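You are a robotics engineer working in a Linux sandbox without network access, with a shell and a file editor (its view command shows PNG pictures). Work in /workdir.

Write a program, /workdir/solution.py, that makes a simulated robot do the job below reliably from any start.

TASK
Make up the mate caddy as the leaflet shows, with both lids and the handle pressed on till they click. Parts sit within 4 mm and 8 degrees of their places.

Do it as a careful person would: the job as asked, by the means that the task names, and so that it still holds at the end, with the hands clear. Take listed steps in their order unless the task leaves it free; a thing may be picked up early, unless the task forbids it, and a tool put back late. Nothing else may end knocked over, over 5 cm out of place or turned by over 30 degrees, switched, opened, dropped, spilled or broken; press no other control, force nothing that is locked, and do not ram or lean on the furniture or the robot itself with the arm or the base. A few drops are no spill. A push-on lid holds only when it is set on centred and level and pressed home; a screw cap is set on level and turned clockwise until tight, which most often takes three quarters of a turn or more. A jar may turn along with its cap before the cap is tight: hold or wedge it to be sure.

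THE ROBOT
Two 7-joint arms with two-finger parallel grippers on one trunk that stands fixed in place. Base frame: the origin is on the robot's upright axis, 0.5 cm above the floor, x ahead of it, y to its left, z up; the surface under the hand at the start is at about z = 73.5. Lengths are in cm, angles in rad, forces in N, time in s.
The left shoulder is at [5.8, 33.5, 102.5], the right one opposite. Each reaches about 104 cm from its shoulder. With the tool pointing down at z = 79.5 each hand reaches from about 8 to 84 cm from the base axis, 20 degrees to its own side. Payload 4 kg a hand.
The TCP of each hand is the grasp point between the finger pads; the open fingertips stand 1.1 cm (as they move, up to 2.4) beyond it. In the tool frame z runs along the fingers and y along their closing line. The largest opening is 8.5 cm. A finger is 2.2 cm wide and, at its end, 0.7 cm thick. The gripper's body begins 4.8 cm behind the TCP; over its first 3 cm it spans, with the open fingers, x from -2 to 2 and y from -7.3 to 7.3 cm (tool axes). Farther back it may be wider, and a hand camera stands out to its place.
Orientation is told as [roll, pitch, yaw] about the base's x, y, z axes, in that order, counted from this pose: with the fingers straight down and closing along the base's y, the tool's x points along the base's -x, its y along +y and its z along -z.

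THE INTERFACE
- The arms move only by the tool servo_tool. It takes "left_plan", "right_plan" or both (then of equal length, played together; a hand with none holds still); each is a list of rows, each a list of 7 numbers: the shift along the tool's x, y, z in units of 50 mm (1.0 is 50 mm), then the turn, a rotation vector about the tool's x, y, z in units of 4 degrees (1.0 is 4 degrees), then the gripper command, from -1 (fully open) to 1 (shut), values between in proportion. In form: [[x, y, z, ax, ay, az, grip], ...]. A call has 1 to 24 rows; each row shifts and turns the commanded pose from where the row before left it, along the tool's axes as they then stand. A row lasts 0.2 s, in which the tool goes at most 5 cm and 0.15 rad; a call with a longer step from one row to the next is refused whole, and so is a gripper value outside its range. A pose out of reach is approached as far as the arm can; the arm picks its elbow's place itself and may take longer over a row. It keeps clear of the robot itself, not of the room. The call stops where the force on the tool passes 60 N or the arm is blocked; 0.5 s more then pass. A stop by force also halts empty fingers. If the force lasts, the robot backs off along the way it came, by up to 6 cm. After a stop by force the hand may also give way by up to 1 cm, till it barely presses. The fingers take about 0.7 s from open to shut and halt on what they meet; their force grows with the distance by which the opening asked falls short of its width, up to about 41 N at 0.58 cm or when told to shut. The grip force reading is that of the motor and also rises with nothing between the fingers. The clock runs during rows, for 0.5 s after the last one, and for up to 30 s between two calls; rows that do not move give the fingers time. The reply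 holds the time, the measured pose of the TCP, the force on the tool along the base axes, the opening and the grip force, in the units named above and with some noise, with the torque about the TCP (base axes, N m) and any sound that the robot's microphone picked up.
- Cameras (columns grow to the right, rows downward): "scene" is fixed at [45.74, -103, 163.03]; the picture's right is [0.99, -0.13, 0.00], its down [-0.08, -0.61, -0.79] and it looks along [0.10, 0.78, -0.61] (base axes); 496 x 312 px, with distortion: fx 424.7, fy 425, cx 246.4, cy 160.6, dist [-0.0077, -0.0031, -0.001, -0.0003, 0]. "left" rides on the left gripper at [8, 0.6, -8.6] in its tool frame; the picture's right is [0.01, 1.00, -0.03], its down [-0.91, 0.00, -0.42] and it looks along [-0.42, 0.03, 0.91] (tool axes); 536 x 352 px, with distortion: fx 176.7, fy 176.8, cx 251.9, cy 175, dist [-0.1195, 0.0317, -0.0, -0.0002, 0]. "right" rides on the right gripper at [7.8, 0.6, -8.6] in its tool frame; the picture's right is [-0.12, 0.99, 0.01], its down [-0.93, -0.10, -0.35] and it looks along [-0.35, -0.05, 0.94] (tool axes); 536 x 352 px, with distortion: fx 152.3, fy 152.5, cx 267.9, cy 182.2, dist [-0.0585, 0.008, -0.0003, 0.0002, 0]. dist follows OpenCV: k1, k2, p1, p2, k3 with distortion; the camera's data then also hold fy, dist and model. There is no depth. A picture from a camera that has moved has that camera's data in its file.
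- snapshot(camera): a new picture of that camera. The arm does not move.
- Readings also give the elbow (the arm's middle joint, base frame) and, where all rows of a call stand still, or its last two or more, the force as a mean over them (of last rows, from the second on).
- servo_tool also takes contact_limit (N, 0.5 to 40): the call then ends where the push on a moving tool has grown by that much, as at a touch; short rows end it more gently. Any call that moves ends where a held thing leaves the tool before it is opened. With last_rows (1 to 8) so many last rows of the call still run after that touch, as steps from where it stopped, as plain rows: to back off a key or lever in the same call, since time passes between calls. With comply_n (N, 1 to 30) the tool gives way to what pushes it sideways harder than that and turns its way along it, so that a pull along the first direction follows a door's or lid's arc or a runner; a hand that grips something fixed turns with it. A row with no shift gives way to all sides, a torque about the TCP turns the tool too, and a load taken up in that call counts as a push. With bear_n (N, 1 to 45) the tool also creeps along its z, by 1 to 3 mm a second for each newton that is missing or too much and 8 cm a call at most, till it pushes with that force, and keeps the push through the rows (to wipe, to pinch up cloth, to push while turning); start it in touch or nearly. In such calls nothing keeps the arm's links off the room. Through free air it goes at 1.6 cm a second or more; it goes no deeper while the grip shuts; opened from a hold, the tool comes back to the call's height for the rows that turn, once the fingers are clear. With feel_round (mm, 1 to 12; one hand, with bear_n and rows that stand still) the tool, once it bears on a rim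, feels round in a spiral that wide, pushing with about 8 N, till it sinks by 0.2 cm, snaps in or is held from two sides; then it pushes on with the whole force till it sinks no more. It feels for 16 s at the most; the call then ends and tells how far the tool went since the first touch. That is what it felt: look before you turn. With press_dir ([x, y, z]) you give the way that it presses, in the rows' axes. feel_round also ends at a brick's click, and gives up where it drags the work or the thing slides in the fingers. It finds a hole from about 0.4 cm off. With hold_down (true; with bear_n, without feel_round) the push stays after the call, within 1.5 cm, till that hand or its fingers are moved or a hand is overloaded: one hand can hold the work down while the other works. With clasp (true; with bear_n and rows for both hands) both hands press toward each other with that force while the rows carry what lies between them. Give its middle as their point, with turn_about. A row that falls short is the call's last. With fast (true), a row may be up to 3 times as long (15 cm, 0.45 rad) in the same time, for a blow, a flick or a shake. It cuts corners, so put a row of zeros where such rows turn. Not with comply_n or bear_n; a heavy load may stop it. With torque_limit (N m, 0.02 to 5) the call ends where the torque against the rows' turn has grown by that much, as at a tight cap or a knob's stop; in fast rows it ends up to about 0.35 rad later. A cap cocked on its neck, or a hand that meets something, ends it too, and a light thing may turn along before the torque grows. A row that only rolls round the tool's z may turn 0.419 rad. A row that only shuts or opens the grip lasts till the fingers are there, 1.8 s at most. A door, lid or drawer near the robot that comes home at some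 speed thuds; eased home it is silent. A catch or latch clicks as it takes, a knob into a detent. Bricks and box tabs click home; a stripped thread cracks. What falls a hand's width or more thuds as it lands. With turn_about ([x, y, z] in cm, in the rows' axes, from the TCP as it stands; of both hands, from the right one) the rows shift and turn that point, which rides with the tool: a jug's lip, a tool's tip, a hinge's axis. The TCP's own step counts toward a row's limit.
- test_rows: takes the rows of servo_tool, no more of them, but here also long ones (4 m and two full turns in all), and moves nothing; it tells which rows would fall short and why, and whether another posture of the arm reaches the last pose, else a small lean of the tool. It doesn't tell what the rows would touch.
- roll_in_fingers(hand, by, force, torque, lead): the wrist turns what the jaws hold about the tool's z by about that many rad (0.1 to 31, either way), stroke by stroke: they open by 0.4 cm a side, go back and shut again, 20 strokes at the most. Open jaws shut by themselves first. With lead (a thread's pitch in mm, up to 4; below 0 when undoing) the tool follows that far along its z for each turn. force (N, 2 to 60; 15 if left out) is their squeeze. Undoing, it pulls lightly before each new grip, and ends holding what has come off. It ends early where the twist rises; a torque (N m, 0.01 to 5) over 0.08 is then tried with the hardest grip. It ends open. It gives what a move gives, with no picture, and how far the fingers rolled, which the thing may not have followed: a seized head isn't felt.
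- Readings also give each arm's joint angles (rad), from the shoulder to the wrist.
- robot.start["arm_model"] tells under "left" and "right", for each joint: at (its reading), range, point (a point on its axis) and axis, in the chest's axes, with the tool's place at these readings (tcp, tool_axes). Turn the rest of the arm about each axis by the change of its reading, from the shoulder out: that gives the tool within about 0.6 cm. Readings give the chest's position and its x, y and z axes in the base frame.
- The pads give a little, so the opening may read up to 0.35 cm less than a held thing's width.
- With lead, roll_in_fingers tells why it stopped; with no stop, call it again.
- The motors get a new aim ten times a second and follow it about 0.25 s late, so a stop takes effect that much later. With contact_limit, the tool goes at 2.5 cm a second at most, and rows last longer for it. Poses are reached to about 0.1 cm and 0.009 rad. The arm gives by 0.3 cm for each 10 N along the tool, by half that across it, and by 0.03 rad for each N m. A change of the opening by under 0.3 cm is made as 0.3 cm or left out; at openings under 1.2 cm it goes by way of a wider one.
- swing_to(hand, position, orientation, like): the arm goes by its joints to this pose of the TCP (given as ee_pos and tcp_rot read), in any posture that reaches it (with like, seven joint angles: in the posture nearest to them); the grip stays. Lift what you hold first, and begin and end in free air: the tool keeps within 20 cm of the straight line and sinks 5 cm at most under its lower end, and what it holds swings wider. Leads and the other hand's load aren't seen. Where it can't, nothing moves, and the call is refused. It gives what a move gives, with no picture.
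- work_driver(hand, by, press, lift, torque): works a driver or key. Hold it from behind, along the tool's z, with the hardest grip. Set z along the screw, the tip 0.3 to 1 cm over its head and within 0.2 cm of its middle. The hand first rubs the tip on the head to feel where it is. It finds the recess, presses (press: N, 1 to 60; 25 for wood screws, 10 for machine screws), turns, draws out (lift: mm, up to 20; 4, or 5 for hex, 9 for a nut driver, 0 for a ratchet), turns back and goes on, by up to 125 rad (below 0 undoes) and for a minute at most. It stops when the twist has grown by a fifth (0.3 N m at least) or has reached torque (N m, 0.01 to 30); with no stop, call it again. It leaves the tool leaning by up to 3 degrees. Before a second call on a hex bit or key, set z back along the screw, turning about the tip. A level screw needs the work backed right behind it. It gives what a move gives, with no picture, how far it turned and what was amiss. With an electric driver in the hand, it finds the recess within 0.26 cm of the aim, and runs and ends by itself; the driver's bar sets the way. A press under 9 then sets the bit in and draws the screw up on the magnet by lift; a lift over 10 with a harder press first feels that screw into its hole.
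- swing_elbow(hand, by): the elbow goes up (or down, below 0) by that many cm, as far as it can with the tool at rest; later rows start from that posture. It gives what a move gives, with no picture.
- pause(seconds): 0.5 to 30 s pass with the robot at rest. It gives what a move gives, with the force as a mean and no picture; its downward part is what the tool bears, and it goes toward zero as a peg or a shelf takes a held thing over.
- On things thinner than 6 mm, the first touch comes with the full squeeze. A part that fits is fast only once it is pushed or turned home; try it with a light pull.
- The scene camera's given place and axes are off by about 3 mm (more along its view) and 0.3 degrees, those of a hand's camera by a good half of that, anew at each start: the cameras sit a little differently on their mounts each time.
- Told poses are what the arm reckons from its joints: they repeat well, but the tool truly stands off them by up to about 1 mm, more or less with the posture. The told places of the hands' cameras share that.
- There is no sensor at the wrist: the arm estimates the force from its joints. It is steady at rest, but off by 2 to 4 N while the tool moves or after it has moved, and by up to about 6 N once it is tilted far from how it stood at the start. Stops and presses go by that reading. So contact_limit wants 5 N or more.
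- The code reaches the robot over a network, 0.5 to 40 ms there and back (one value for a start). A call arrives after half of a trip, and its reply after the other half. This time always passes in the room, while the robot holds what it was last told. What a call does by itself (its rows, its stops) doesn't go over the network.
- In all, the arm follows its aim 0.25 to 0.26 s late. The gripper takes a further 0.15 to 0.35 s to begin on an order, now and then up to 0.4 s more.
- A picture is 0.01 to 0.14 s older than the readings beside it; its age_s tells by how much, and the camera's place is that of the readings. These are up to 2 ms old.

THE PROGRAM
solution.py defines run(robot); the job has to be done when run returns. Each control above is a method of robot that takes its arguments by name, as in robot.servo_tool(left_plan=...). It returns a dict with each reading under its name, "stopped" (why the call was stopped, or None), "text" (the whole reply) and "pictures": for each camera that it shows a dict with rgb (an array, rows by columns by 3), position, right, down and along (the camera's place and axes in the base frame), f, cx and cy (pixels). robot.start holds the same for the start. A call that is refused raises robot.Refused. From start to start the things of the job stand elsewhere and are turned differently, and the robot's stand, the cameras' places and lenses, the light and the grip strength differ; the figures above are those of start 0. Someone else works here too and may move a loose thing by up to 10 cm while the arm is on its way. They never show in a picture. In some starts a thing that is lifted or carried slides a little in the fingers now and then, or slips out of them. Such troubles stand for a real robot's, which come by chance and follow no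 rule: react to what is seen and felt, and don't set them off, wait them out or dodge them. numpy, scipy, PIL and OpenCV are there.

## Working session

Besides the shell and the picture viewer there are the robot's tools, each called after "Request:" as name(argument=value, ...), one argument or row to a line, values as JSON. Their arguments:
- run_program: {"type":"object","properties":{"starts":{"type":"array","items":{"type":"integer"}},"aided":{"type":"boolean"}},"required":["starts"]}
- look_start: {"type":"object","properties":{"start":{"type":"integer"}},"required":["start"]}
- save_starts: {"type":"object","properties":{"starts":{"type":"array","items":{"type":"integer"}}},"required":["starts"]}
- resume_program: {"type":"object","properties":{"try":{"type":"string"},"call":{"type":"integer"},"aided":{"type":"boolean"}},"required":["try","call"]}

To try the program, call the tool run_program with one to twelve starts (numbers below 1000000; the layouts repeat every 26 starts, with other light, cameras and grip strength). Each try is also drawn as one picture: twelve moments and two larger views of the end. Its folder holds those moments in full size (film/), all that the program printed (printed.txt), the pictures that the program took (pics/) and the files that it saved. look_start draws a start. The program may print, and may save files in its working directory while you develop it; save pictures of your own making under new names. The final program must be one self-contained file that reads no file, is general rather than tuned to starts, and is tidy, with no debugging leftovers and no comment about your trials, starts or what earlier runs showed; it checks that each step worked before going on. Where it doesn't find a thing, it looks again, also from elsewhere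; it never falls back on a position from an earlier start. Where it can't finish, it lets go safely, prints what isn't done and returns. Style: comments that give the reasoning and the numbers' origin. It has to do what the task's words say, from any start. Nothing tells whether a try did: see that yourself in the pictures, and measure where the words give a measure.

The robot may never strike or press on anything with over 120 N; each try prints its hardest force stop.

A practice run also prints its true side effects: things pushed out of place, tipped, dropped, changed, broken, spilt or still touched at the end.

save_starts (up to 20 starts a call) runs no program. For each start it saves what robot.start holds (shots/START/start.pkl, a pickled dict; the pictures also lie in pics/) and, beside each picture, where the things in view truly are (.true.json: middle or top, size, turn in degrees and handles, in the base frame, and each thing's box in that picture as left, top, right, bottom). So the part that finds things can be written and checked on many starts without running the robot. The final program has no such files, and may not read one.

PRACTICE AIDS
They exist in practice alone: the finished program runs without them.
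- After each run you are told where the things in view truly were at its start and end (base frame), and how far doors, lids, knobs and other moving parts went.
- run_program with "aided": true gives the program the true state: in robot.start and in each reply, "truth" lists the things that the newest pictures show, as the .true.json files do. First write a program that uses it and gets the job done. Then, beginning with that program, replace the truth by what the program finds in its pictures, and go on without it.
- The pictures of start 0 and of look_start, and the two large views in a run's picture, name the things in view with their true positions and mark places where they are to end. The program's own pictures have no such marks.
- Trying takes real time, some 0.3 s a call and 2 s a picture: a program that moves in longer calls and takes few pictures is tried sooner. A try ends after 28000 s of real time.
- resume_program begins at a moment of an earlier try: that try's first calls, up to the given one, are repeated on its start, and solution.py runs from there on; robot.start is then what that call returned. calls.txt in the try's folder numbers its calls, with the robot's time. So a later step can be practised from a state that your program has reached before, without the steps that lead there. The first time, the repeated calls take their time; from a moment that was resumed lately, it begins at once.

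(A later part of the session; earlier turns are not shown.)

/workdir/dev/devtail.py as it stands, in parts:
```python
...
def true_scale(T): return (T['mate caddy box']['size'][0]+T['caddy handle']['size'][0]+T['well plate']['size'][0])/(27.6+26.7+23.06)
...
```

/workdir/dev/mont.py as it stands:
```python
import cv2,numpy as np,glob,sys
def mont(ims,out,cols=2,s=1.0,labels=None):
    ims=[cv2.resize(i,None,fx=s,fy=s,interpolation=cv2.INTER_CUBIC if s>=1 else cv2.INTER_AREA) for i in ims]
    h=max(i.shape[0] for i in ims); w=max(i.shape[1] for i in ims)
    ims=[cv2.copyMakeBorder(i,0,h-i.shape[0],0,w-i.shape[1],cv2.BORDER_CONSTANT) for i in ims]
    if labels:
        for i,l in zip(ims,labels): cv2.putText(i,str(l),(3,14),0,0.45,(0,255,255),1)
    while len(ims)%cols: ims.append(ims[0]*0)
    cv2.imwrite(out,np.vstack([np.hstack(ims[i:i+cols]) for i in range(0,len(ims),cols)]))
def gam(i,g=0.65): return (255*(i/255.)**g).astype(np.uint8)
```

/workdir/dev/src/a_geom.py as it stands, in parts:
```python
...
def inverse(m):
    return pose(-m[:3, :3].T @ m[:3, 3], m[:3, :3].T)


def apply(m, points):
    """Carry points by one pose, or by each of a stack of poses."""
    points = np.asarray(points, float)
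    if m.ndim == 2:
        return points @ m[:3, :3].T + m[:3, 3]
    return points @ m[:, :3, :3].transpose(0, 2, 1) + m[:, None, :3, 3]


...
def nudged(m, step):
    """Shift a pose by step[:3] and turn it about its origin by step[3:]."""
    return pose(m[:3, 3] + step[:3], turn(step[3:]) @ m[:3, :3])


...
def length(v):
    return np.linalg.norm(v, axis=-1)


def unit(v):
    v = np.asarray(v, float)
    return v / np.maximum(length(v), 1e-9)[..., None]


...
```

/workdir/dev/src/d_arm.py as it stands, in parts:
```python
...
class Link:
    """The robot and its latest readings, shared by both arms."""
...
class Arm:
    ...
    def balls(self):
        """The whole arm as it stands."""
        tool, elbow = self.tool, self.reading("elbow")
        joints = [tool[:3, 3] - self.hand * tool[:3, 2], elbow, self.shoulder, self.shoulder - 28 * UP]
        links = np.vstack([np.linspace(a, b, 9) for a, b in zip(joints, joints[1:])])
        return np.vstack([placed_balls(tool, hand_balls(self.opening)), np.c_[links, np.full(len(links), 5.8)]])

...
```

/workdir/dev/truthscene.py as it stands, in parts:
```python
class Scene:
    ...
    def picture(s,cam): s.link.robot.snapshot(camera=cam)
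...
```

Request:
run_program(
  starts=[4,5,6,7,8,9,10,11,12,13,14,15],
  aided=true,
)

```text
start 4: the program ran to its end; ended at 298 s after 252 calls; force stops 0; side effects: none; picture: runs/013_start4/film.png
truly, at the start (base frame, cm): mate caddy box middle [61.8, 8.5, 77.3], turned -82.0 degrees; well plate middle [75.9, 30.0, 75.9], turned -87.0 degrees; yerba tin middle [39.6, 34.5, 78.2], turned 119.0 degrees; sugar tin middle [61.6, 31.6, 78.2], turned 93.0 degrees; mate gourd middle [48.0, 24.4, 78.2], turned -137.0 degrees; bombilla middle [80.1, -21.5, 83.1], turned -68.0 degrees; yerba tin lid middle [49.7, -13.7, 75.7], turned 41.0 degrees; sugar tin lid middle [50.0, -3.5, 75.7], turned -142.0 degrees; caddy handle middle [87.1, -21.7, 83.8], turned 94.0 degrees
truly, at the end (base frame, cm): mate caddy box middle [61.7, 8.5, 77.3], turned -82.0 degrees; well plate middle [62.7, 8.6, 78.2], turned -82.0 degrees; yerba tin middle [61.7, 15.8, 78.9], turned 98.0 degrees; sugar tin middle [62.8, 8.9, 78.9], turned 68.0 degrees; mate gourd middle [63.6, 2.0, 78.9], turned -157.0 degrees; bombilla middle [57.8, -0.3, 82.7], turned -38.0 degrees; yerba tin lid middle [61.7, 15.8, 83.4], turned 67.0 degrees; sugar tin lid middle [62.8, 8.9, 83.4], turned -126.0 degrees; caddy handle middle [62.7, 8.6, 84.0], turned 98.0 degrees

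start 5: the program ran to its end; ended at 287 s after 243 calls; force stops 0; side effects: none; picture: runs/013_start5/film.png
truly, at the start (base frame, cm): mate caddy box middle [63.2, -17.0, 75.8], turned -103.0 degrees; well plate middle [81.3, 16.9, 75.1], turned -104.0 degrees; yerba tin middle [62.0, 15.4, 76.7], turned 140.0 degrees; sugar tin middle [44.9, -0.8, 76.7], turned -119.0 degrees; mate gourd middle [51.7, 24.2, 76.7], turned 106.0 degrees; bombilla middle [65.1, -49.5, 81.4], turned 74.0 degrees; yerba tin lid middle [52.2, -41.8, 74.4], turned 57.0 degrees; sugar tin lid middle [78.7, -12.2, 74.4], turned -83.0 degrees; caddy handle middle [72.4, -48.7, 82.1], turned 82.0 degrees; parts board middle [70.1, -48.4, 75.5], turned -98.0 degrees
truly, at the end (base frame, cm): mate caddy box middle [63.0, -17.0, 75.8], turned -103.0 degrees; well plate middle [63.9, -17.2, 76.7], turned -103.0 degrees; yerba tin middle [65.5, -10.5, 77.4], turned 122.0 degrees; sugar tin middle [64.1, -16.9, 77.4], turned -147.0 degrees; mate gourd middle [62.4, -23.5, 77.4], turned 62.0 degrees; bombilla middle [56.6, -23.6, 81.0], turned 108.0 degrees; yerba tin lid middle [65.5, -10.5, 81.7], turned 92.0 degrees; sugar tin lid middle [64.1, -16.9, 81.7], turned -87.0 degrees; caddy handle middle [63.9, -17.2, 82.3], turned 77.0 degrees

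start 6: the program ran to its end; ended at 318 s after 269 calls; force stops 0; side effects: none; picture: runs/013_start6/film.png
truly, at the start (base frame, cm): mate caddy box middle [74.1, -21.9, 77.2], turned 4.0 degrees; well plate middle [75.0, 8.5, 76.5], turned -84.0 degrees; yerba tin middle [56.0, -5.4, 78.1], turned 3.0 degrees; sugar tin middle [72.5, 30.3, 78.1], turned -6.0 degrees; mate gourd middle [61.8, 21.7, 78.1], turned 100.0 degrees; bombilla middle [57.7, -53.2, 82.8], turned -81.0 degrees; yerba tin lid middle [55.5, -31.4, 75.7], turned -24.0 degrees; sugar tin lid middle [56.2, -22.8, 75.7], turned -72.0 degrees; caddy handle middle [64.2, -52.2, 83.5], turned 99.0 degrees; parts board middle [61.9, -52.6, 76.8], turned -81.0 degrees; ribbed rest middle [74.9, 8.0, 75.3], turned -99.0 degrees
truly, at the end (base frame, cm): mate caddy box middle [74.1, -22.4, 77.2], turned 4.0 degrees; well plate middle [74.1, -21.5, 78.1], turned 4.0 degrees; yerba tin middle [67.2, -21.9, 78.8], turned -11.0 degrees; sugar tin middle [73.7, -21.5, 78.8], turned -70.0 degrees; mate gourd middle [80.6, -21.0, 78.8], turned 64.0 degrees; bombilla middle [82.4, -26.8, 82.4], turned -55.0 degrees; yerba tin lid middle [67.2, -21.9, 83.2], turned -10.0 degrees; sugar tin lid middle [73.7, -21.5, 83.2], turned -71.0 degrees; caddy handle middle [74.0, -21.4, 83.7], turned -176.0 degrees

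start 7: the program ran to its end; ended at 292 s after 239 calls; force stops 0; side effects: none; picture: runs/013_start7/film.png
truly, at the start (base frame, cm): mate caddy box middle [48.2, -23.5, 77.6], turned 155.0 degrees; well plate middle [79.0, 0.7, 76.0], turned -115.0 degrees; yerba tin middle [87.2, -6.1, 78.5], turned -126.0 degrees; sugar tin middle [57.7, -5.3, 78.5], turned -96.0 degrees; mate gourd middle [61.3, 4.2, 78.5], turned 72.0 degrees; bombilla middle [55.5, -62.9, 83.9], turned 179.0 degrees; yerba tin lid middle [43.2, -39.3, 75.9], turned -135.0 degrees; sugar tin lid middle [70.7, -41.2, 75.9], turned -160.0 degrees; caddy handle middle [62.9, -64.2, 84.7], turned 102.0 degrees; parts board middle [60.3, -62.6, 77.2], turned -86.0 degrees; ribbed rest middle [78.0, 0.8, 75.3], turned -106.0 degrees
truly, at the end (base frame, cm): mate caddy box middle [48.2, -23.5, 77.6], turned 155.0 degrees; well plate middle [47.8, -24.5, 78.5], turned 155.0 degrees; yerba tin middle [55.2, -27.9, 79.4], turned 155.0 degrees; sugar tin middle [48.2, -24.7, 79.4], turned -115.0 degrees; mate gourd middle [41.0, -21.3, 79.4], turned 52.0 degrees; bombilla middle [42.3, -14.6, 83.5], turned -130.0 degrees; yerba tin lid middle [55.2, -27.9, 84.3], turned -115.0 degrees; sugar tin lid middle [48.2, -24.7, 84.3], turned -146.0 degrees; caddy handle middle [47.8, -24.5, 85.0], turned 155.0 degrees

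start 8: the program ran to its end; ended at 285 s after 236 calls; force stops 0; side effects: none; picture: runs/013_start8/film.png
truly, at the start (base frame, cm): mate caddy box middle [48.9, 10.6, 77.8], turned -33.0 degrees; well plate middle [72.5, 32.4, 77.2], turned -90.0 degrees; yerba tin middle [80.4, 2.4, 78.7], turned 91.0 degrees; sugar tin middle [58.9, 40.5, 78.7], turned 109.0 degrees; mate gourd middle [36.0, 30.8, 78.7], turned 93.0 degrees; bombilla middle [60.7, -34.2, 83.5], turned -57.0 degrees; yerba tin lid middle [72.8, 11.8, 76.3], turned -2.0 degrees; sugar tin lid middle [51.1, -10.4, 76.3], turned -156.0 degrees; caddy handle middle [66.7, -31.4, 84.2], turned -65.0 degrees
truly, at the end (base frame, cm): mate caddy box middle [48.7, 10.3, 77.8], turned -33.0 degrees; well plate middle [49.3, 11.1, 78.7], turned -33.0 degrees; yerba tin middle [43.4, 14.9, 79.4], turned 28.0 degrees; sugar tin middle [48.9, 11.2, 79.4], turned 72.0 degrees; mate gourd middle [54.7, 7.5, 79.4], turned 72.0 degrees; bombilla middle [52.8, 1.7, 83.1], turned -17.0 degrees; yerba tin lid middle [43.4, 14.9, 83.8], turned -3.0 degrees; sugar tin lid middle [48.9, 11.2, 83.8], turned -138.0 degrees; caddy handle middle [49.3, 11.1, 84.4], turned -33.0 degrees

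start 9: the program ran to its end; ended at 299 s after 251 calls; force stops 0; side effects: none; picture: runs/013_start9/film.png
truly, at the start (base frame, cm): mate caddy box middle [56.8, 1.6, 77.6], turned 165.0 degrees; well plate middle [89.2, 26.7, 76.5], turned -112.0 degrees; yerba tin middle [56.4, 20.5, 78.5], turned -55.0 degrees; sugar tin middle [61.6, 43.7, 78.5], turned 140.0 degrees; mate gourd middle [71.1, 19.7, 78.5], turned 40.0 degrees; bombilla middle [70.0, -29.5, 83.6], turned -92.0 degrees; yerba tin lid middle [46.6, -23.8, 75.9], turned 23.0 degrees; sugar tin lid middle [81.2, -5.9, 75.9], turned 46.0 degrees; caddy handle middle [74.2, -32.6, 84.4], turned 79.0 degrees
truly, at the end (base frame, cm): mate caddy box middle [56.8, 1.5, 77.6], turned 165.0 degrees; well plate middle [56.5, 0.5, 78.5], turned 164.0 degrees; yerba tin middle [63.9, -1.5, 79.3], turned -75.0 degrees; sugar tin middle [56.9, 0.4, 79.3], turned 103.0 degrees; mate gourd middle [49.6, 2.4, 79.3], turned 14.0 degrees; bombilla middle [49.8, 9.0, 83.2], turned -45.0 degrees; yerba tin lid middle [63.9, -1.5, 84.0], turned 45.0 degrees; sugar tin lid middle [56.9, 0.4, 84.0], turned 59.0 degrees; caddy handle middle [56.5, 0.5, 84.6], turned 165.0 degrees

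start 10: the program ran to its end; ended at 303 s after 257 calls; force stops 0; side effects: none; picture: runs/013_start10/film.png
truly, at the start (base frame, cm): mate caddy box middle [56.9, -1.0, 76.7], turned 177.0 degrees; well plate middle [75.0, 29.1, 75.9], turned 111.0 degrees; yerba tin middle [57.4, 18.3, 77.6], turned 77.0 degrees; sugar tin middle [49.5, 43.7, 77.6], turned -36.0 degrees; mate gourd middle [41.5, 17.4, 77.6], turned 60.0 degrees; bombilla middle [63.1, -41.8, 82.6], turned -89.0 degrees; yerba tin lid middle [41.9, -36.7, 75.1], turned 24.0 degrees; sugar tin lid middle [61.5, -14.6, 75.1], turned -54.0 degrees; caddy handle middle [69.4, -39.4, 83.3], turned 126.0 degrees; parts board middle [68.2, -37.8, 76.3], turned -71.0 degrees
truly, at the end (base frame, cm): mate caddy box middle [57.0, -1.0, 76.7], turned 177.0 degrees; well plate middle [56.9, -2.0, 77.6], turned 177.0 degrees; yerba tin middle [64.3, -2.3, 78.3], turned 56.0 degrees; sugar tin middle [57.3, -2.1, 78.3], turned -78.0 degrees; mate gourd middle [49.8, -1.6, 78.3], turned 39.0 degrees; bombilla middle [48.7, 4.7, 82.2], turned -33.0 degrees; yerba tin lid middle [64.3, -2.3, 82.9], turned 72.0 degrees; sugar tin lid middle [57.3, -2.1, 82.9], turned -53.0 degrees; caddy handle middle [56.9, -2.0, 83.5], turned 177.0 degrees

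start 11: the program ran to its end; ended at 297 s after 242 calls; force stops 0; side effects: none; picture: runs/013_start11/film.png
truly, at the start (base frame, cm): mate caddy box middle [68.1, -4.5, 76.9], turned -161.0 degrees; well plate middle [71.4, 34.0, 75.9], turned 105.0 degrees; yerba tin middle [41.4, 18.6, 77.8], turned -177.0 degrees; sugar tin middle [41.3, 29.5, 77.8], turned -135.0 degrees; mate gourd middle [72.9, 15.0, 77.8], turned 12.0 degrees; bombilla middle [62.9, -27.7, 82.8], turned -171.0 degrees; yerba tin lid middle [44.0, 9.0, 75.3], turned -139.0 degrees; sugar tin lid middle [52.0, -27.0, 75.3], turned 146.0 degrees; caddy handle middle [69.4, -29.8, 83.6], turned 105.0 degrees; ribbed rest middle [70.9, 34.2, 74.7], turned -93.0 degrees
truly, at the end (base frame, cm): mate caddy box middle [68.2, -4.8, 76.9], turned -162.0 degrees; well plate middle [68.6, -5.9, 77.8], turned -162.0 degrees; yerba tin middle [75.7, -3.5, 78.6], turned 153.0 degrees; sugar tin middle [68.9, -5.8, 78.6], turned -176.0 degrees; mate gourd middle [61.8, -8.0, 78.6], turned -13.0 degrees; bombilla middle [58.5, -2.5, 82.4], turned -147.0 degrees; yerba tin lid middle [75.7, -3.5, 83.2], turned -162.0 degrees; sugar tin lid middle [68.9, -5.8, 83.2], turned 168.0 degrees; caddy handle middle [68.5, -5.8, 83.8], turned -162.0 degrees

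start 12: the program ran to its end; ended at 318 s after 262 calls; force stops 0; side effects: none; picture: runs/013_start12/film.png
truly, at the start (base frame, cm): mate caddy box middle [57.4, 3.3, 76.1], turned 10.0 degrees; well plate middle [86.8, 20.7, 75.1], turned -107.0 degrees; yerba tin middle [65.4, 20.0, 76.9], turned -16.0 degrees; sugar tin middle [77.2, 31.9, 76.9], turned -68.0 degrees; mate gourd middle [54.7, 26.3, 76.9], turned 5.0 degrees; bombilla middle [71.9, -33.5, 81.9], turned -120.0 degrees; yerba tin lid middle [54.0, -19.6, 74.5], turned -17.0 degrees; sugar tin lid middle [62.3, -25.6, 74.5], turned 70.0 degrees; caddy handle middle [78.3, -35.5, 82.7], turned 72.0 degrees
truly, at the end (base frame, cm): mate caddy box middle [57.5, 3.1, 76.1], turned 10.0 degrees; well plate middle [57.3, 4.1, 76.9], turned 10.0 degrees; yerba tin middle [50.1, 2.7, 77.7], turned -33.0 degrees; sugar tin middle [57.0, 4.0, 77.7], turned -90.0 degrees; mate gourd middle [64.0, 5.3, 77.7], turned -16.0 degrees; bombilla middle [66.6, -0.5, 81.5], turned -95.0 degrees; yerba tin lid middle [50.1, 2.7, 82.3], turned -2.0 degrees; sugar tin lid middle [57.0, 4.0, 82.3], turned 100.0 degrees; caddy handle middle [57.3, 4.1, 82.9], turned -170.0 degrees

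start 13: the program ran to its end; ended at 320 s after 265 calls; force stops 0; side effects: none; picture: runs/013_start13/film.png
truly, at the start (base frame, cm): mate caddy box middle [56.8, -13.2, 77.4], turned -140.0 degrees; well plate middle [85.0, 5.3, 75.9], turned -107.0 degrees; yerba tin middle [53.6, 2.3, 78.3], turned 129.0 degrees; sugar tin middle [71.5, 21.2, 78.3], turned 28.0 degrees; mate gourd middle [81.0, -12.7, 78.3], turned 74.0 degrees; bombilla middle [50.7, -60.9, 83.3], turned -162.0 degrees; yerba tin lid middle [73.6, -29.8, 75.8], turned 120.0 degrees; sugar tin lid middle [63.6, -37.7, 75.8], turned -87.0 degrees; caddy handle middle [57.8, -59.3, 84.0], turned 76.0 degrees; parts board middle [56.3, -60.5, 77.0], turned -106.0 degrees; ribbed rest middle [85.0, 5.3, 75.4], turned -107.0 degrees
truly, at the end (base frame, cm): mate caddy box middle [56.9, -13.3, 77.4], turned -140.0 degrees; well plate middle [57.5, -14.0, 78.3], turned -140.0 degrees; yerba tin middle [63.2, -9.2, 79.1], turned 115.0 degrees; sugar tin middle [57.9, -13.7, 79.1], turned -4.0 degrees; mate gourd middle [52.2, -18.5, 79.1], turned 101.0 degrees; bombilla middle [47.1, -14.7, 82.9], turned -110.0 degrees; yerba tin lid middle [63.2, -9.2, 83.6], turned 146.0 degrees; sugar tin lid middle [57.9, -13.7, 83.6], turned -64.0 degrees; caddy handle middle [57.5, -14.1, 84.2], turned -140.0 degrees

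start 14: the program ran to its end; ended at 301 s after 239 calls; force stops 0; side effects: none; picture: runs/013_start14/film.png
truly, at the start (base frame, cm): mate caddy box middle [48.5, -8.6, 76.6], turned 32.0 degrees; well plate middle [70.3, 8.9, 76.0], turned 99.0 degrees; yerba tin middle [42.2, 22.9, 77.4], turned -152.0 degrees; sugar tin middle [56.6, 19.4, 77.4], turned -53.0 degrees; mate gourd middle [51.5, 13.1, 77.4], turned -72.0 degrees; bombilla middle [62.1, -48.4, 82.1], turned 57.0 degrees; yerba tin lid middle [45.8, -40.9, 75.1], turned -89.0 degrees; sugar tin lid middle [79.1, -44.3, 75.1], turned 37.0 degrees; caddy handle middle [69.5, -46.0, 82.8], turned 91.0 degrees; parts board middle [67.1, -45.3, 76.2], turned -79.0 degrees; ribbed rest middle [70.2, 9.4, 74.8], turned -102.0 degrees
truly, at the end (base frame, cm): mate caddy box middle [48.5, -8.6, 76.6], turned 31.0 degrees; well plate middle [48.0, -7.8, 77.4], turned 31.0 degrees; yerba tin middle [42.0, -11.3, 78.2], turned 165.0 degrees; sugar tin middle [47.8, -7.9, 78.2], turned -90.0 degrees; mate gourd middle [53.6, -4.4, 78.2], turned -90.0 degrees; bombilla middle [57.7, -8.8, 81.7], turned 90.0 degrees; yerba tin lid middle [42.0, -11.3, 82.4], turned -45.0 degrees; sugar tin lid middle [47.8, -7.9, 82.4], turned 91.0 degrees; caddy handle middle [48.0, -7.8, 83.0], turned -149.0 degrees

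start 15: the program ran to its end; ended at 297 s after 240 calls; force stops 0; side effects: none; picture: runs/013_start15/film.png
truly, at the start (base frame, cm): mate caddy box middle [61.1, -11.6, 78.1], turned -94.0 degrees; well plate middle [73.8, 20.9, 76.5], turned -101.0 degrees; yerba tin middle [51.0, 14.7, 79.0], turned -1.0 degrees; sugar tin middle [75.3, 0.7, 79.0], turned 161.0 degrees; mate gourd middle [61.1, 31.0, 79.0], turned 33.0 degrees; bombilla middle [58.8, -43.5, 84.4], turned -38.0 degrees; yerba tin lid middle [47.4, -13.6, 76.4], turned 122.0 degrees; sugar tin lid middle [40.1, -31.9, 76.4], turned -142.0 degrees; caddy handle middle [65.4, -47.5, 85.2], turned 75.0 degrees; parts board middle [63.3, -45.0, 77.6], turned -108.0 degrees
truly, at the end (base frame, cm): mate caddy box middle [61.0, -11.5, 78.1], turned -94.0 degrees; well plate middle [62.1, -11.6, 79.0], turned -94.0 degrees; yerba tin middle [62.6, -3.6, 79.9], turned -19.0 degrees; sugar tin middle [62.1, -11.1, 79.9], turned 146.0 degrees; mate gourd middle [61.7, -19.0, 79.9], turned -3.0 degrees; bombilla middle [54.9, -20.2, 83.9], turned -18.0 degrees; yerba tin lid middle [62.6, -3.6, 84.8], turned 130.0 degrees; sugar tin lid middle [62.1, -11.1, 84.8], turned -109.0 degrees; caddy handle middle [62.1, -11.6, 85.4], turned 86.0 degrees
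```

```bash
cd /workdir; for s in 4 5 6 7 8 9 10 11 12 13 14 15; do echo "#### $s"; grep -E "MOVED|ROUTE|REFUSED|^[a-z].*: |left the tool|blocked|short|thud|END" runs/013_start$s/printed.txt | cut -c1-200; grep -E "heard: snap" runs/013_start$s/printed.txt | grep -o "{[^}]*}" | tr '\n' ' '; echo; grep PLAN runs/013_start$s/printed.txt | awk '{for(i=1;i<=NF;i++) if($i=="lean") printf "%s/%s%s ", $(i+1), $(i+3), ($(i+5)=="True"?"":"*")}'; echo; done
```

```text
#### 4
      MOVED well plate [75.9, 30.0, 75.9] -87.0 6 -> [76.0, 29.2, 75.9] -87.0 6
      MOVED ribbed rest [75.9, 30.0, 75.3] -87.0 0 -> [75.9, 29.6, 75.3] -87.0 0
well plate: the fingers didn't get it
      MOVED yerba tin [61.9, 15.8, 78.9] 98.0 0 -> [61.6, 15.8, 78.9] 98.0 0
      MOVED yerba tin lid [61.9, 15.8, 83.4] 67.0 0 -> [61.6, 15.8, 83.4] 67.0 0
END real 314 cpu 4
{'bear_n': 33} {'bear_n': 25} {'bear_n': 18} 
0/4.21 0/4.25 10/0.37 0/0.07 0/0.21 0/0.22 0/0.01 10/1.02 25/1.13 
#### 5
      MOVED mate caddy box [63.3, -17.0, 75.8] -103.0 0 -> [63.0, -17.0, 75.8] -103.0 0
      MOVED well plate [64.2, -17.3, 76.7] -103.0 0 -> [63.9, -17.2, 76.7] -103.0 0
      MOVED yerba tin [65.8, -10.5, 77.4] 121.0 0 -> [65.5, -10.5, 77.4] 122.0 0
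      MOVED mate gourd [62.7, -23.5, 77.4] 62.0 0 -> [62.4, -23.5, 77.4] 62.0 0
      MOVED yerba tin lid [65.8, -10.5, 81.7] 92.0 0 -> [65.5, -10.5, 81.7] 92.0 0
      MOVED caddy handle [64.2, -17.2, 82.3] 77.0 0 -> [63.9, -17.2, 82.3] 77.0 0
END real 294 cpu 5
{'bear_n': 18} {'bear_n': 25} {'bear_n': 25} 
20/6.35 10/0.43 0/0.18 0/0.41 10/0.7 10/0.33 0/0.02 25/0.94 
#### 6
      MOVED well plate [75.0, 8.5, 76.5] -84.0 0 -> [75.4, 8.5, 76.5] -83.0 0
      MOVED mate caddy box [74.2, -21.9, 77.2] 4.0 0 -> [74.1, -22.4, 77.2] 4.0 0
      MOVED well plate [74.2, -21.0, 78.1] 4.0 0 -> [74.1, -21.5, 78.1] 4.0 0
      MOVED yerba tin [67.2, -21.4, 78.8] -11.0 0 -> [67.2, -21.9, 78.8] -11.0 0
      MOVED sugar tin [73.8, -21.0, 78.8] -70.0 0 -> [73.7, -21.5, 78.8] -70.0 0
      MOVED mate gourd [80.7, -20.5, 78.8] 64.0 0 -> [80.6, -21.0, 78.8] 64.0 0
      MOVED bombilla [82.5, -26.2, 82.4] -56.0 0 -> [82.4, -26.7, 82.4] -55.0 0
      MOVED yerba tin lid [67.2, -21.4, 83.2] -10.0 0 -> [67.2, -21.9, 83.2] -10.0 0
      MOVED sugar tin lid [73.8, -21.0, 83.2] -71.0 0 -> [73.7, -21.5, 83.2] -71.0 0
      MOVED caddy handle [74.1, -20.9, 83.7] -176.0 0 -> [74.0, -21.4, 83.7] -176.0 0
END real 324 cpu 5
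{'bear_n': 25} {'bear_n': 25} {'bear_n': 25} 
10/8.24* 0/4.39 10/0.4 30/4.14 0/0.35 0/0.6 20/1.32 20/1.37 27/1.53 
#### 7
END real 298 cpu 5
{'bear_n': 25} {'bear_n': 18} {'bear_n': 18} 
20/6.49 30/3.3 0/0.01 0/0.28 0/0.08 0/0.02 0/0.02 25/0.86 
#### 8
      MOVED mate caddy box [49.0, 10.6, 77.8] -33.0 0 -> [48.7, 10.3, 77.8] -33.0 0
      MOVED well plate [49.5, 11.4, 78.7] -33.0 0 -> [49.3, 11.1, 78.7] -33.0 0
      MOVED yerba tin [43.6, 15.2, 79.4] 28.0 0 -> [43.4, 14.9, 79.4] 28.0 0
      MOVED sugar tin [49.2, 11.6, 79.4] 72.0 0 -> [48.9, 11.2, 79.4] 72.0 0
      MOVED mate gourd [55.0, 7.8, 79.4] 72.0 0 -> [54.7, 7.5, 79.4] 72.0 0
      MOVED bombilla [53.0, 2.1, 83.1] -17.0 0 -> [52.8, 1.7, 83.1] -17.0 1
      MOVED yerba tin lid [43.6, 15.2, 83.8] -3.0 0 -> [43.4, 14.9, 83.8] -3.0 0
      MOVED sugar tin lid [49.2, 11.6, 83.8] -138.0 0 -> [48.9, 11.2, 83.8] -138.0 0
      MOVED caddy handle [49.5, 11.5, 84.4] -33.0 0 -> [49.3, 11.1, 84.4] -33.0 0
END real 300 cpu 4
{'bear_n': 25} {'bear_n': 12} {'bear_n': 25} 
0/4.05 20/1.92 0/0.12 10/0.55 0/0.32 0/0.3 0/0.0 25/0.85 
#### 9
      MOVED sugar tin [61.6, 43.7, 78.5] 140.0 0 -> [63.9, 38.0, 78.5] 140.0 0
sugar tin: it has been moved
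      MOVED sugar tin [64.0, 37.7, 78.5] 140.0 0 -> [64.1, 37.3, 78.5] 140.0 1
      MOVED sugar tin [64.1, 37.3, 78.5] 140.0 1 -> [64.4, 36.5, 78.5] 140.0 0
      MOVED sugar tin [64.4, 36.5, 78.5] 140.0 0 -> [64.8, 35.4, 78.5] 139.0 0
sugar tin: it has been moved
END real 314 cpu 5
{'bear_n': 18} {'bear_n': 25} {'bear_n': 18} 
30/10.06 0/0.18 0/0.02 10/0.34 10/0.34 0/0.16 20/1.37 0/0.0 0/0.02 25/1.0 
#### 10
   #36 53.5 servo_t l n=16  [65.25, 17.81, 87.12] F [-0.3, -0.5, 0.3] w 0.0 28.6 q [0.5, 0.9, 0.5, 1.1, -0.4, 1.2, -0.8] heard: thud | stopped in row 7 (left hand): the held thing left the tool; the c
well plate: it slipped out of the fingers
END real 315 cpu 4
{'bear_n': 25} {'bear_n': 25} {'bear_n': 18} 
0/4.11 0/4.02 0/0.28 0/0.03 10/0.47 0/0.13 0/0.0 0/0.02 25/0.82 
#### 11
      MOVED well plate [71.2, 34.0, 75.9] 106.0 0 -> [71.0, 33.8, 75.9] 104.0 0
      MOVED well plate [68.6, -5.6, 77.8] -162.0 0 -> [68.6, -5.9, 77.8] -162.0 0
      MOVED yerba tin [75.7, -3.2, 78.6] 153.0 0 -> [75.7, -3.5, 78.6] 153.0 0
      MOVED bombilla [58.5, -2.2, 82.4] -147.0 0 -> [58.5, -2.5, 82.4] -147.0 0
      MOVED yerba tin lid [75.7, -3.2, 83.2] -162.0 0 -> [75.7, -3.5, 83.2] -162.0 0
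END real 310 cpu 5
{'bear_n': 25} {'bear_n': 33} {'bear_n': 25} 
10/5.18 10/1.14 10/0.36 10/1.07 0/0.39 0/0.31 0/0.0 27/1.44 
#### 12
      MOVED yerba tin lid [54.0, -19.6, 74.5] -17.0 0 -> [57.5, -16.7, 74.5] -17.0 0
      MOVED yerba tin lid [57.5, -16.7, 74.5] -17.0 0 -> [57.7, -16.5, 74.5] -17.0 0
yerba tin lid: it has been moved
      MOVED yerba tin lid [57.9, -16.4, 74.5] -17.0 0 -> [58.1, -16.2, 74.5] -17.0 0
      MOVED yerba tin lid [58.2, -16.1, 74.5] -17.0 0 -> [61.4, -13.5, 74.5] -18.0 0
yerba tin lid: it has been moved
      MOVED mate caddy box [57.5, 3.4, 76.1] 10.0 0 -> [57.5, 3.1, 76.1] 10.0 0
      MOVED well plate [57.3, 4.4, 76.9] 10.0 0 -> [57.3, 4.1, 76.9] 10.0 0
      MOVED yerba tin [50.1, 3.1, 77.7] -33.0 0 -> [50.1, 2.7, 77.7] -33.0 0
      MOVED sugar tin [57.0, 4.3, 77.7] -90.0 0 -> [57.0, 4.0, 77.7] -90.0 0
      MOVED mate gourd [64.0, 5.6, 77.7] -16.0 0 -> [64.0, 5.3, 77.7] -16.0 0
      MOVED bombilla [66.6, -0.2, 81.5] -95.0 0 -> [66.6, -0.5, 81.5] -95.0 0
      MOVED yerba tin lid [50.1, 3.1, 82.3] -2.0 0 -> [50.1, 2.7, 82.3] -2.0 0
      MOVED sugar tin lid [57.0, 4.3, 82.3] 99.0 0 -> [57.0, 4.0, 82.3] 100.0 0
      MOVED caddy handle [57.3, 4.4, 82.9] -170.0 0 -> [57.3, 4.1, 82.9] -170.0 0
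END real 327 cpu 5
{'bear_n': 18} {'bear_n': 33} {'bear_n': 25} 
20/6.93 0/0.31 10/0.35 0/0.14 10/0.4 10/0.4 0/0.14 0/0.02 10/0.34 25/1.07 
#### 13
      MOVED ribbed rest [85.0, 5.3, 75.4] -107.0 0 -> [85.3, 5.2, 75.3] -108.0 0
      MOVED ribbed rest [85.3, 5.2, 75.3] -108.0 0 -> [85.2, 4.6, 75.3] -108.0 0
END real 323 cpu 5
{'bear_n': 25} {'bear_n': 18} {'bear_n': 25} 
30/11.02* 0/4.03 0/0.32 10/0.35 0/0.28 0/0.29 20/1.47 0/0.01 25/1.12 
#### 14
END real 313 cpu 4
{'bear_n': 25} {'bear_n': 25} {'bear_n': 12} 
0/3.95 10/0.43 0/0.2 0/0.57 10/0.77 0/0.01 0/0.02 25/1.03 
#### 15
      MOVED mate caddy box [61.3, -11.6, 78.1] -94.0 0 -> [61.0, -11.5, 78.1] -94.0 0
      MOVED well plate [62.4, -11.6, 79.0] -94.0 0 -> [62.1, -11.6, 79.0] -94.0 0
      MOVED yerba tin [63.0, -3.6, 79.9] -19.0 0 -> [62.6, -3.6, 79.9] -19.0 0
      MOVED sugar tin [62.5, -11.2, 79.9] 145.0 0 -> [62.1, -11.1, 79.9] 146.0 0
      MOVED mate gourd [62.0, -19.1, 79.9] -3.0 0 -> [61.7, -19.0, 79.9] -3.0 0
      MOVED bombilla [55.2, -20.2, 83.9] -19.0 0 -> [54.9, -20.2, 83.9] -18.0 0
      MOVED yerba tin lid [63.0, -3.6, 84.8] 130.0 0 -> [62.6, -3.6, 84.8] 130.0 0
      MOVED sugar tin lid [62.5, -11.2, 84.8] -109.0 0 -> [62.1, -11.1, 84.8] -109.0 0
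      MOVED caddy handle [62.4, -11.6, 85.4] 86.0 0 -> [62.1, -11.6, 85.4] 86.0 0
END real 303 cpu 4
{'bear_n': 18} {'bear_n': 12} {'bear_n': 25} 
0/4.42 0/0.08 10/1.16 0/0.1 10/0.36 20/1.4 0/0.02 25/0.9 
```

```bash
cd /workdir; cat > dev/slides.py <<'E'
import re,sys,glob,numpy as np
for f in sys.argv[1:]:
    prev=None;last=''
    for l in open(f):
        if l.startswith('== take'): prev=None
        m=re.match(r'\s+held (.*) in tool \[(.*)\] tilt (\S+) z',l)
        if m:
            v=np.array(m[2].split(),float); t=float(m[3])
            if prev is not None and (np.linalg.norm(v-prev[0])>.22 or abs(t-prev[1])>2): print(f[5:17],m[1],prev,'->',v,t,last[:60].strip())
            elif prev is None and t>1 and 'plate' not in l: print(f[5:17],'first',l.strip())
            prev=v,t
        elif l.startswith('   #'): last=l
E
python dev/slides.py runs/01[23]_*/printed.txt
```

```text
012_start2/p well plate (array([-0.04,  4.02,  2.72]), 6.0) -> [0.03 4.06 2.33] 0.0 #40 57.4 servo_t l n=9 {'contact_limit': 8} [62.18, -4.15
012_start2/p caddy handle (array([-0.06,  3.22,  7.93]), 0.0) -> [-0.12  5.39 18.31] 95.0 #223 265.6 servo_t r n=15  [75.05, -28.18, 95.06] F [0.3,
013_start10/ well plate (array([0.  , 3.18, 2.14]), 0.0) -> [ 2.54  4.86 13.16] 0.0 #36 53.5 servo_t l n=16  [65.25, 17.81, 87.12] F [-0.3, -
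013_start11/ well plate (array([0.04, 3.3 , 2.36]), 0.0) -> [0.07 3.06 2.34] 0.0 #35 55.4 servo_t l n=20  [65.4, -6.28, 83.72] F [-1.3, 0.
013_start12/ sugar tin (array([-0.49,  0.02,  3.15]), 0.0) -> [-0.56 -0.17  5.06] 3.0 #87 113.9 servo_t l n=14  [56.83, 4.34, 86.18] F [1.1, -0
013_start13/ well plate (array([-0.95,  3.86,  2.7 ]), 6.0) -> [-0.73  3.88  2.43] 0.0 #42 61.5 servo_t l n=5 {'contact_limit': 8} [51.86, 16.62
013_start15/ well plate (array([-0.01,  4.15,  2.66]), 6.0) -> [-0.05  4.16  2.14] 0.0 #40 57.8 servo_t l n=9 {'contact_limit': 8} [62.55, -7.55
013_start4/p well plate (array([0.02, 3.78, 2.16]), 6.0) -> [-0.01  3.73  1.78] 1.0 #56 71.8 servo_t l n=9 {'contact_limit': 8} [62.16, 12.31
013_start7/p well plate (array([-0.63, -3.37,  2.26]), 6.0) -> [-0.85 -3.37  2.6 ] 0.0 #40 61.2 servo_t l n=9 {'contact_limit': 8} [44.78, -22.9
```

```bash
cd /workdir; du -sh runs; df -h . | tail -1; python - <<'E'
import pickle,numpy as np,glob
L=pickle.load(open('runs/013_start4/log.pkl','rb'))
print(len(L)); e=L[3]
print(e.keys(), e['reply'].keys()); p=e['reply']['pictures'][e['name']]
print({k:(v if k!='rgb' else (v.shape,v.dtype)) for k,v in p.items()})
print([(e['n'],e['name'][0],(e.get('phase') or '')[:1]) for e in L])
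for f in sorted(glob.glob('runs/01[23]_*/log.pkl')):
    L=pickle.load(open(f,'rb')); T=L[10]['T']; s=T['mate caddy box']['size'][0]/27.6
    print(f[5:17],round(s,3),T['mate caddy box']['foot_top_z'][0],[ (n,T[n]['centre'],T[n]['size'] if n=='leaflet' else (np.array(T[n]['size'])/s).round(1).tolist(),T[n]['yaw']) for n in ('leaflet','parts board','ribbed rest') if n in T], set(T)-set(L[10]['poses']))
E
```

```text
1.3G	runs
/dev/vda        252G  2.7G   79G   4% /
96
dict_keys(['n', 'name', 'reply', 'readings', 'T', 'fresh', 'part', 'phase', 'loads', 'poses']) dict_keys(['stopped', 'text', 'taken', 'truth', 'pictures'])
{'position': array([ 71.77,  39.42, 113.94]), 'right': array([ 0.0493, -0.9958, -0.0769]), 'down': array([-0.9652, -0.0673,  0.2527]), 'along': array([-0.2568,  0.0618, -0.9645]), 'f': 166.0, 'cx': 279.9, 'cy': 178.7, 'fy': 165.9, 'dist': array([-0.1334,  0.0207,  0.0005,  0.0003,  0.    ]), 'model': 'radial', 'age_s': 0.121, 'rgb': ((352, 536, 3), dtype('uint8'))}
[(0, 's', ''), (3, 's', ''), (5, 'l', ''), (7, 'l', ''), (9, 'l', ''), (11, 'l', ''), (14, 'r', ''), (16, 'r', ''), (18, 'r', ''), (20, 'r', ''), (23, 'l', 't'), (24, 's', 't'), (26, 'l', 't'), (27, 's', 't'), (35, 'l', 't'), (36, 's', 't'), (38, 'l', 't'), (39, 's', 't'), (41, 'l', 't'), (42, 's', 't'), (48, 'l', 't'), (49, 's', 't'), (51, 'l', 'p'), (52, 's', 'p'), (62, 'l', 'p'), (63, 's', 'p'), (65, 'l', 't'), (66, 's', 't'), (68, 'l', 't'), (69, 's', 't'), (75, 'l', 't'), (76, 's', 't'), (78, 'l', 'p'), (79, 's', 'p'), (88, 'l', 'p'), (89, 's', 'p'), (91, 'l', 't'), (92, 's', 't'), (94, 'l', 't'), (95, 's', 't'), (101, 'l', 't'), (102, 's', 't'), (104, 'l', 'p'), (105, 's', 'p'), (113, 'l', 'p'), (114, 's', 'p'), (117, 'l', 't'), (118, 's', 't'), (120, 'l', 't'), (121, 's', 't'), (127, 'l',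 't'), (128, 's', 't'), (130, 'l', 'p'), (131, 's', 'p'), (143, 'l', 'p'), (144, 's', 'p'), (146, 'l', 't'), (147, 's', 't'), (149, 'l', 't'), (150, 's', 't'), (156, 'l', 't'), (157, 's', 't'), (159, 'l', 'p'), (160, 's', 'p'), (171, 'l', 'p'), (172, 's', 'p'), (174, 'l', 't'), (175, 's', 't'), (177, 'l', 't'), (178, 's', 't'), (184, 'l', 't'), (185, 's', 't'), (187, 'l', 'p'), (188, 's', 'p'), (196, 'l', 'p'), (197, 's', 'p'), (199, 'r', 't'), (200, 's', 't'), (202, 'r', 't'), (203, 's', 't'), (209, 'r', 't'), (210, 's', 't'), (213, 'r', 'p'), (214, 's', 'p'), (222, 'r', 'p'), (223, 's', 'p'), (225, 'r', 't'), (226, 's', 't'), (228, 'r', 't'), (229, 's', 't'), (235, 'r', 't'), (236, 's', 't'), (238, 'r', 'p'), (239, 's', 'p'), (249, 'r', 'p'), (250, 's', 'p')]
012_start1/l 1.043 74.4 [('leaflet', [93.0, -11.6, 87.9], [42.9, 19.7, 27.1], -93.0), ('parts board', [68.2, -38.0, 77.1], [29.0, 13.0, 5.2], -86.0), ('ribbed rest', [76.6, 32.4, 75.2], [15.5, 6.0, 1.6], -99.0)] {'ribbed rest'}
012_start2/l 1.029 73.5 [('leaflet', [101.7, -9.6, 86.1], [39.8, 18.2, 25.1], -94.0), ('parts board', [78.5, -37.7, 76.2], [29.0, 13.0, 5.2], -69.0), ('ribbed rest', [73.3, 23.0, 74.4], [14.9, 5.8, 1.7], -52.0)] {'ribbed rest'}
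012_start3/l 0.949 73.6 [('leaflet', [88.6, -25.6, 87.9], [45.1, 20.7, 28.5], -95.0), ('parts board', [55.2, -55.9, 76.1], [29.0, 13.0, 5.2], -108.0), ('ribbed rest', [65.6, -2.4, 74.4], [16.2, 6.3, 1.8], -136.0)] {'ribbed rest'}
013_start10/ 0.996 73.7 [('leaflet', [93.3, -14.9, 87.9], [45.2, 20.7, 28.5], -97.0), ('parts board', [68.2, -37.8, 76.3], [29.0, 12.9, 5.2], -71.0), ('ribbed rest', [75.1, 29.6, 74.6], [15.3, 5.9, 1.9], -58.0)] {'ribbed rest'}
013_start11/ 1.004 73.9 [('leaflet', [94.9, 17.0, 87.9], [44.4, 20.4, 28.1], -73.0), ('parts board', [69.2, -28.6, 76.5], [29.0, 13.0, 5.2], -75.0), ('ribbed rest', [70.9, 34.2, 74.7], [16.3, 6.4, 1.8], -93.0)] {'ribbed rest'}
013_start12/ 0.989 73.1 [('leaflet', [103.8, -5.2, 86.6], [42.9, 19.7, 27.1], -106.0), ('parts board', [76.3, -33.7, 75.7], [28.9, 12.9, 5.2], -92.0), ('ribbed rest', [86.4, 20.6, 73.9], [15.2, 6.0, 1.7], -107.0)] {'ribbed rest'}
013_start13/ 0.986 74.4 [('leaflet', [98.4, -31.9, 86.7], [38.8, 17.8, 24.5], -88.0), ('parts board', [56.3, -60.5, 77.0], [29.0, 13.0, 5.2], -106.0), ('ribbed rest', [85.0, 5.3, 75.4], [14.4, 5.6, 1.8], -107.0)] {'ribbed rest'}
013_start14/ 0.924 73.8 [('leaflet', [92.1, -12.2, 86.2], [39.1, 17.9, 24.7], -89.0), ('parts board', [67.1, -45.3, 76.2], [29.0, 13.0, 5.2], -79.0), ('ribbed rest', [70.2, 9.4, 74.8], [17.2, 6.7, 2.1], -102.0)] {'ribbed rest'}
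013_start15/ 1.062 74.9 [('leaflet', [94.0, -14.7, 88.5], [43.2, 19.8, 27.3], -91.0), ('parts board', [63.3, -45.0, 77.6], [29.0, 13.0, 5.2], -108.0), ('ribbed rest', [74.1, 20.2, 75.8], [14.2, 5.6, 1.8], -104.0)] {'ribbed rest'}
013_start4/l 0.967 74.4 [('leaflet', [101.2, 19.3, 87.0], [39.8, 18.2, 25.1], -86.0), ('parts board', [83.8, -23.1, 76.9], [29.0, 13.0, 5.2], -89.0), ('ribbed rest', [75.9, 30.0, 75.3], [15.0, 5.8, 1.9], -87.0)] {'ribbed rest'}
013_start5/l 0.928 73.1 [('leaflet', [99.6, -13.1, 86.9], [43.8, 20.1, 27.7], -89.0), ('parts board', [70.1, -48.4, 75.5], [29.0, 13.0, 5.2], -98.0), ('ribbed rest', [80.8, 17.2, 74.0], [17.9, 7.0, 1.9], -123.0)] {'ribbed rest'}
013_start6/l 0.938 74.4 [('leaflet', [106.4, -15.9, 88.2], [43.8, 20.1, 27.7], -89.0), ('parts board', [61.9, -52.6, 76.8], [29.0, 13.0, 5.2], -81.0), ('ribbed rest', [74.9, 8.0, 75.3], [17.7, 6.9, 1.9], -99.0)] {'ribbed rest'}
013_start7/l 1.069 74.4 [('leaflet', [92.9, -39.1, 86.7], [39.0, 17.9, 24.6], -102.0), ('parts board', [60.3, -62.6, 77.2], [29.0, 13.0, 5.2], -86.0), ('ribbed rest', [78.0, 0.8, 75.3], [14.1, 5.5, 1.8], -106.0)] {'ribbed rest'}
013_start8/l 0.946 75.0 [('leaflet', [97.1, 11.1, 87.8], [40.5, 18.6, 25.6], -88.0), ('parts board', [64.5, -32.4, 77.5], [29.1, 13.0, 5.2], -65.0), ('ribbed rest', [72.3, 31.9, 75.9], [16.2, 6.3, 2.0], -80.0)] {'ribbed rest'}
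013_start9/l 1.025 74.5 [('leaflet', [100.5, -5.9, 86.8], [39.1, 17.9, 24.7], -84.0), ('parts board', [74.3, -31.1, 77.1], [29.0, 13.0, 5.2], -110.0), ('ribbed rest', [89.0, 26.3, 75.4], [16.2, 6.3, 1.8], -112.0)] {'ribbed rest'}
```

```bash
cd /workdir/dev && cat > src/c_see.py <<'E'
# ----------------------------------------------------------------------------
# Seeing. A thing's pose is the one at which its model's edges fall on the
# edges in the pictures.
# ----------------------------------------------------------------------------

class Camera:
    def __init__(self, name, shift, turn_):
        self.name = name
        self.trim = np.zeros(6)  # what it truly stands off its told pose, in its own axes
        self.doubt = np.repeat([shift, turn_], 3)  # how large that may be


class View:
    """One picture, its camera's place, and what the arms cover in it."""

    BINS = 8  # directions in which edges are sorted

    def __init__(self, camera, picture, arm_balls):
        self.camera = camera
        self.told = pose(picture["position"], np.c_[picture["right"], picture["down"], picture["along"]])
        self.focal = np.array([picture["f"], picture.get("fy", picture["f"])])
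        self.centre = np.array([picture["cx"], picture["cy"]])
        self.lens = np.array(picture.get("dist", np.zeros(5)), float)
        self.rgb = cv2.GaussianBlur(np.asarray(picture["rgb"], np.float32), (0, 0), 0.5)
        self.size = np.array(self.rgb.shape[1::-1])

        # The lens formula holds only as far out as it keeps rising.
        k1, k2, _, _, k3 = self.lens
        true = np.linspace(0, 4, 400)
        seen = np.maximum.accumulate(true * (1 + k1 * true ** 2 + k2 * true ** 4 + k3 * true ** 6))
        spots = (np.stack(np.meshgrid(*(np.arange(0, n, 2) + 0.5 for n in self.size)), -1) - self.centre) / self.focal
        spots = unit(spots) * np.interp(length(spots), seen[:seen.argmax()], true[:seen.argmax()])[..., None]
        self.widest = length(spots).max()
        self.arm_range = self.range_of(arm_balls, unit(np.dstack([spots, np.ones(spots.shape[:2])])))

    @property
    def pose(self):
        return self.told @ nudged(np.eye(4), self.camera.trim)

    @property
    def eye(self):
        return apply(self.told, self.camera.trim[:3])

    def range_of(self, balls, rays):
        """Along each ray, how far it is to the nearest ball."""
        nearest = np.full(rays.shape[:2], np.inf)
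        for centre, radius in zip(apply(inverse(self.told), balls[:, :3]), balls[:, 3]):
            outside = centre @ centre - radius ** 2
            if length(centre) > radius + 1.5:  # else it is the camera's own housing
                along = rays @ centre
                hit = along > np.sqrt(outside)
                nearest[hit] = np.minimum(nearest[hit], along[hit] - np.sqrt(along[hit] ** 2 - outside))
        return cv2.erode(nearest.astype(np.float32), np.ones((3, 3), np.uint8))

    def pixels(self, local):
        """Pixels for points in the camera's axes, and which are in the picture."""
        k1, k2, p1, p2, k3 = self.lens.tolist()
        depth = np.maximum(local[..., 2], 0.5)
        x, y = local[..., 0] / depth, local[..., 1] / depth
        r = np.minimum(x * x + y * y, 50)
        gain = 1 + r * (k1 + r * (k2 + r * k3)) + 2 * (p1 * y + p2 * x)
        u = (x * gain + p2 * r) * self.focal[0] + self.centre[0]
        v = (y * gain + p1 * r) * self.focal[1] + self.centre[1]
        inside = ((depth > 0.5) & (r < self.widest ** 2)
                  & (u > 2) & (v > 2) & (u < self.size[0] - 3) & (v < self.size[1] - 3))
        return np.stack([u * inside, v * inside], -1), inside

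    def project(self, points):
        """Pixels for points of the room, and which are in view past the arms."""
        local = apply(inverse(self.pose), points)
        px, inside = self.pixels(local)
        cell = (px / 2).astype(int)
        return px, inside & (length(local) + 0.5 < self.arm_range[cell[..., 1], cell[..., 0]])

    def colours(self, px):
        px = px.astype(np.float32)
        return cv2.remap(self.rgb, px[..., 0], px[..., 1], cv2.INTER_CUBIC, borderMode=cv2.BORDER_REPLICATE)


E
cat > lab.py <<'E'
import sys,pickle,glob,time,types,os
sys.path.insert(0,'/workdir/dev')
from mont import *
for _f in sorted(glob.glob('/workdir/dev/src/*.py')): exec(compile(open(_f).read(),_f,'exec'))
exec(open('/workdir/dev/devtail.py').read().split('class Spy')[0])
np.set_printoptions(precision=2,suppress=True,linewidth=200)
class Rec:
    def __init__(s,d):
        if isinstance(d,int): d=glob.glob(f'/workdir/runs/01[23]_start{d}')[0]
        elif not d.startswith('/'): d='/workdir/runs/'+d
        s.L=pickle.load(open(d+'/log.pkl','rb'))
        s.link=Link(types.SimpleNamespace(start=s.L[0]['reply'])); s.arms=[Arm(s.link,'left'),Arm(s.link,'right')]
        s.cams={n:Camera(n,.17,.003) for n in('left','right','scene')}
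        s.T=s.L[9]['T']; s.sc=true_scale(s.T); s.table=s.T['mate caddy box']['foot_top_z'][0]
    def view(s,i):
        e=s.L[i]; s.link.readings=e['readings']
        return View(s.cams[e['name']],e['reply']['pictures'][e['name']],np.vstack([a.balls() for a in s.arms]))
def base(v,S=2):
    im=gam(cv2.resize(np.clip(v.rgb,0,255).astype(np.uint8)[:,:,::-1],None,fx=S,fy=S,interpolation=cv2.INTER_CUBIC))
    m=cv2.resize(np.isfinite(v.arm_range).astype(np.uint8)*(v.arm_range<1e9),None,fx=2*S,fy=2*S,interpolation=cv2.INTER_NEAREST)
    cv2.drawContours(im,cv2.findContours(m,cv2.RETR_LIST,cv2.CHAIN_APPROX_NONE)[0],-1,(255,0,255),1)
    return im
E
python - <<'E'
from lab import *
ims=[]
for st,idx in ((4,[2,1,28]),(7,[6,13,48]),(12,[12,69,84])):
    r=Rec(st)
    for i in idx:
        t=time.time(); v=r.view(i); print(time.time()-t); ims.append(base(v,1))
mont(ims,'/tmp/m.png',3)
E
```

```text
0.031198740005493164
0.02358245849609375
0.021671056747436523
0.020958662033081055
0.022253751754760742
0.01995372772216797
0.0202786922454834
0.02342391014099121
0.01919841766357422
```

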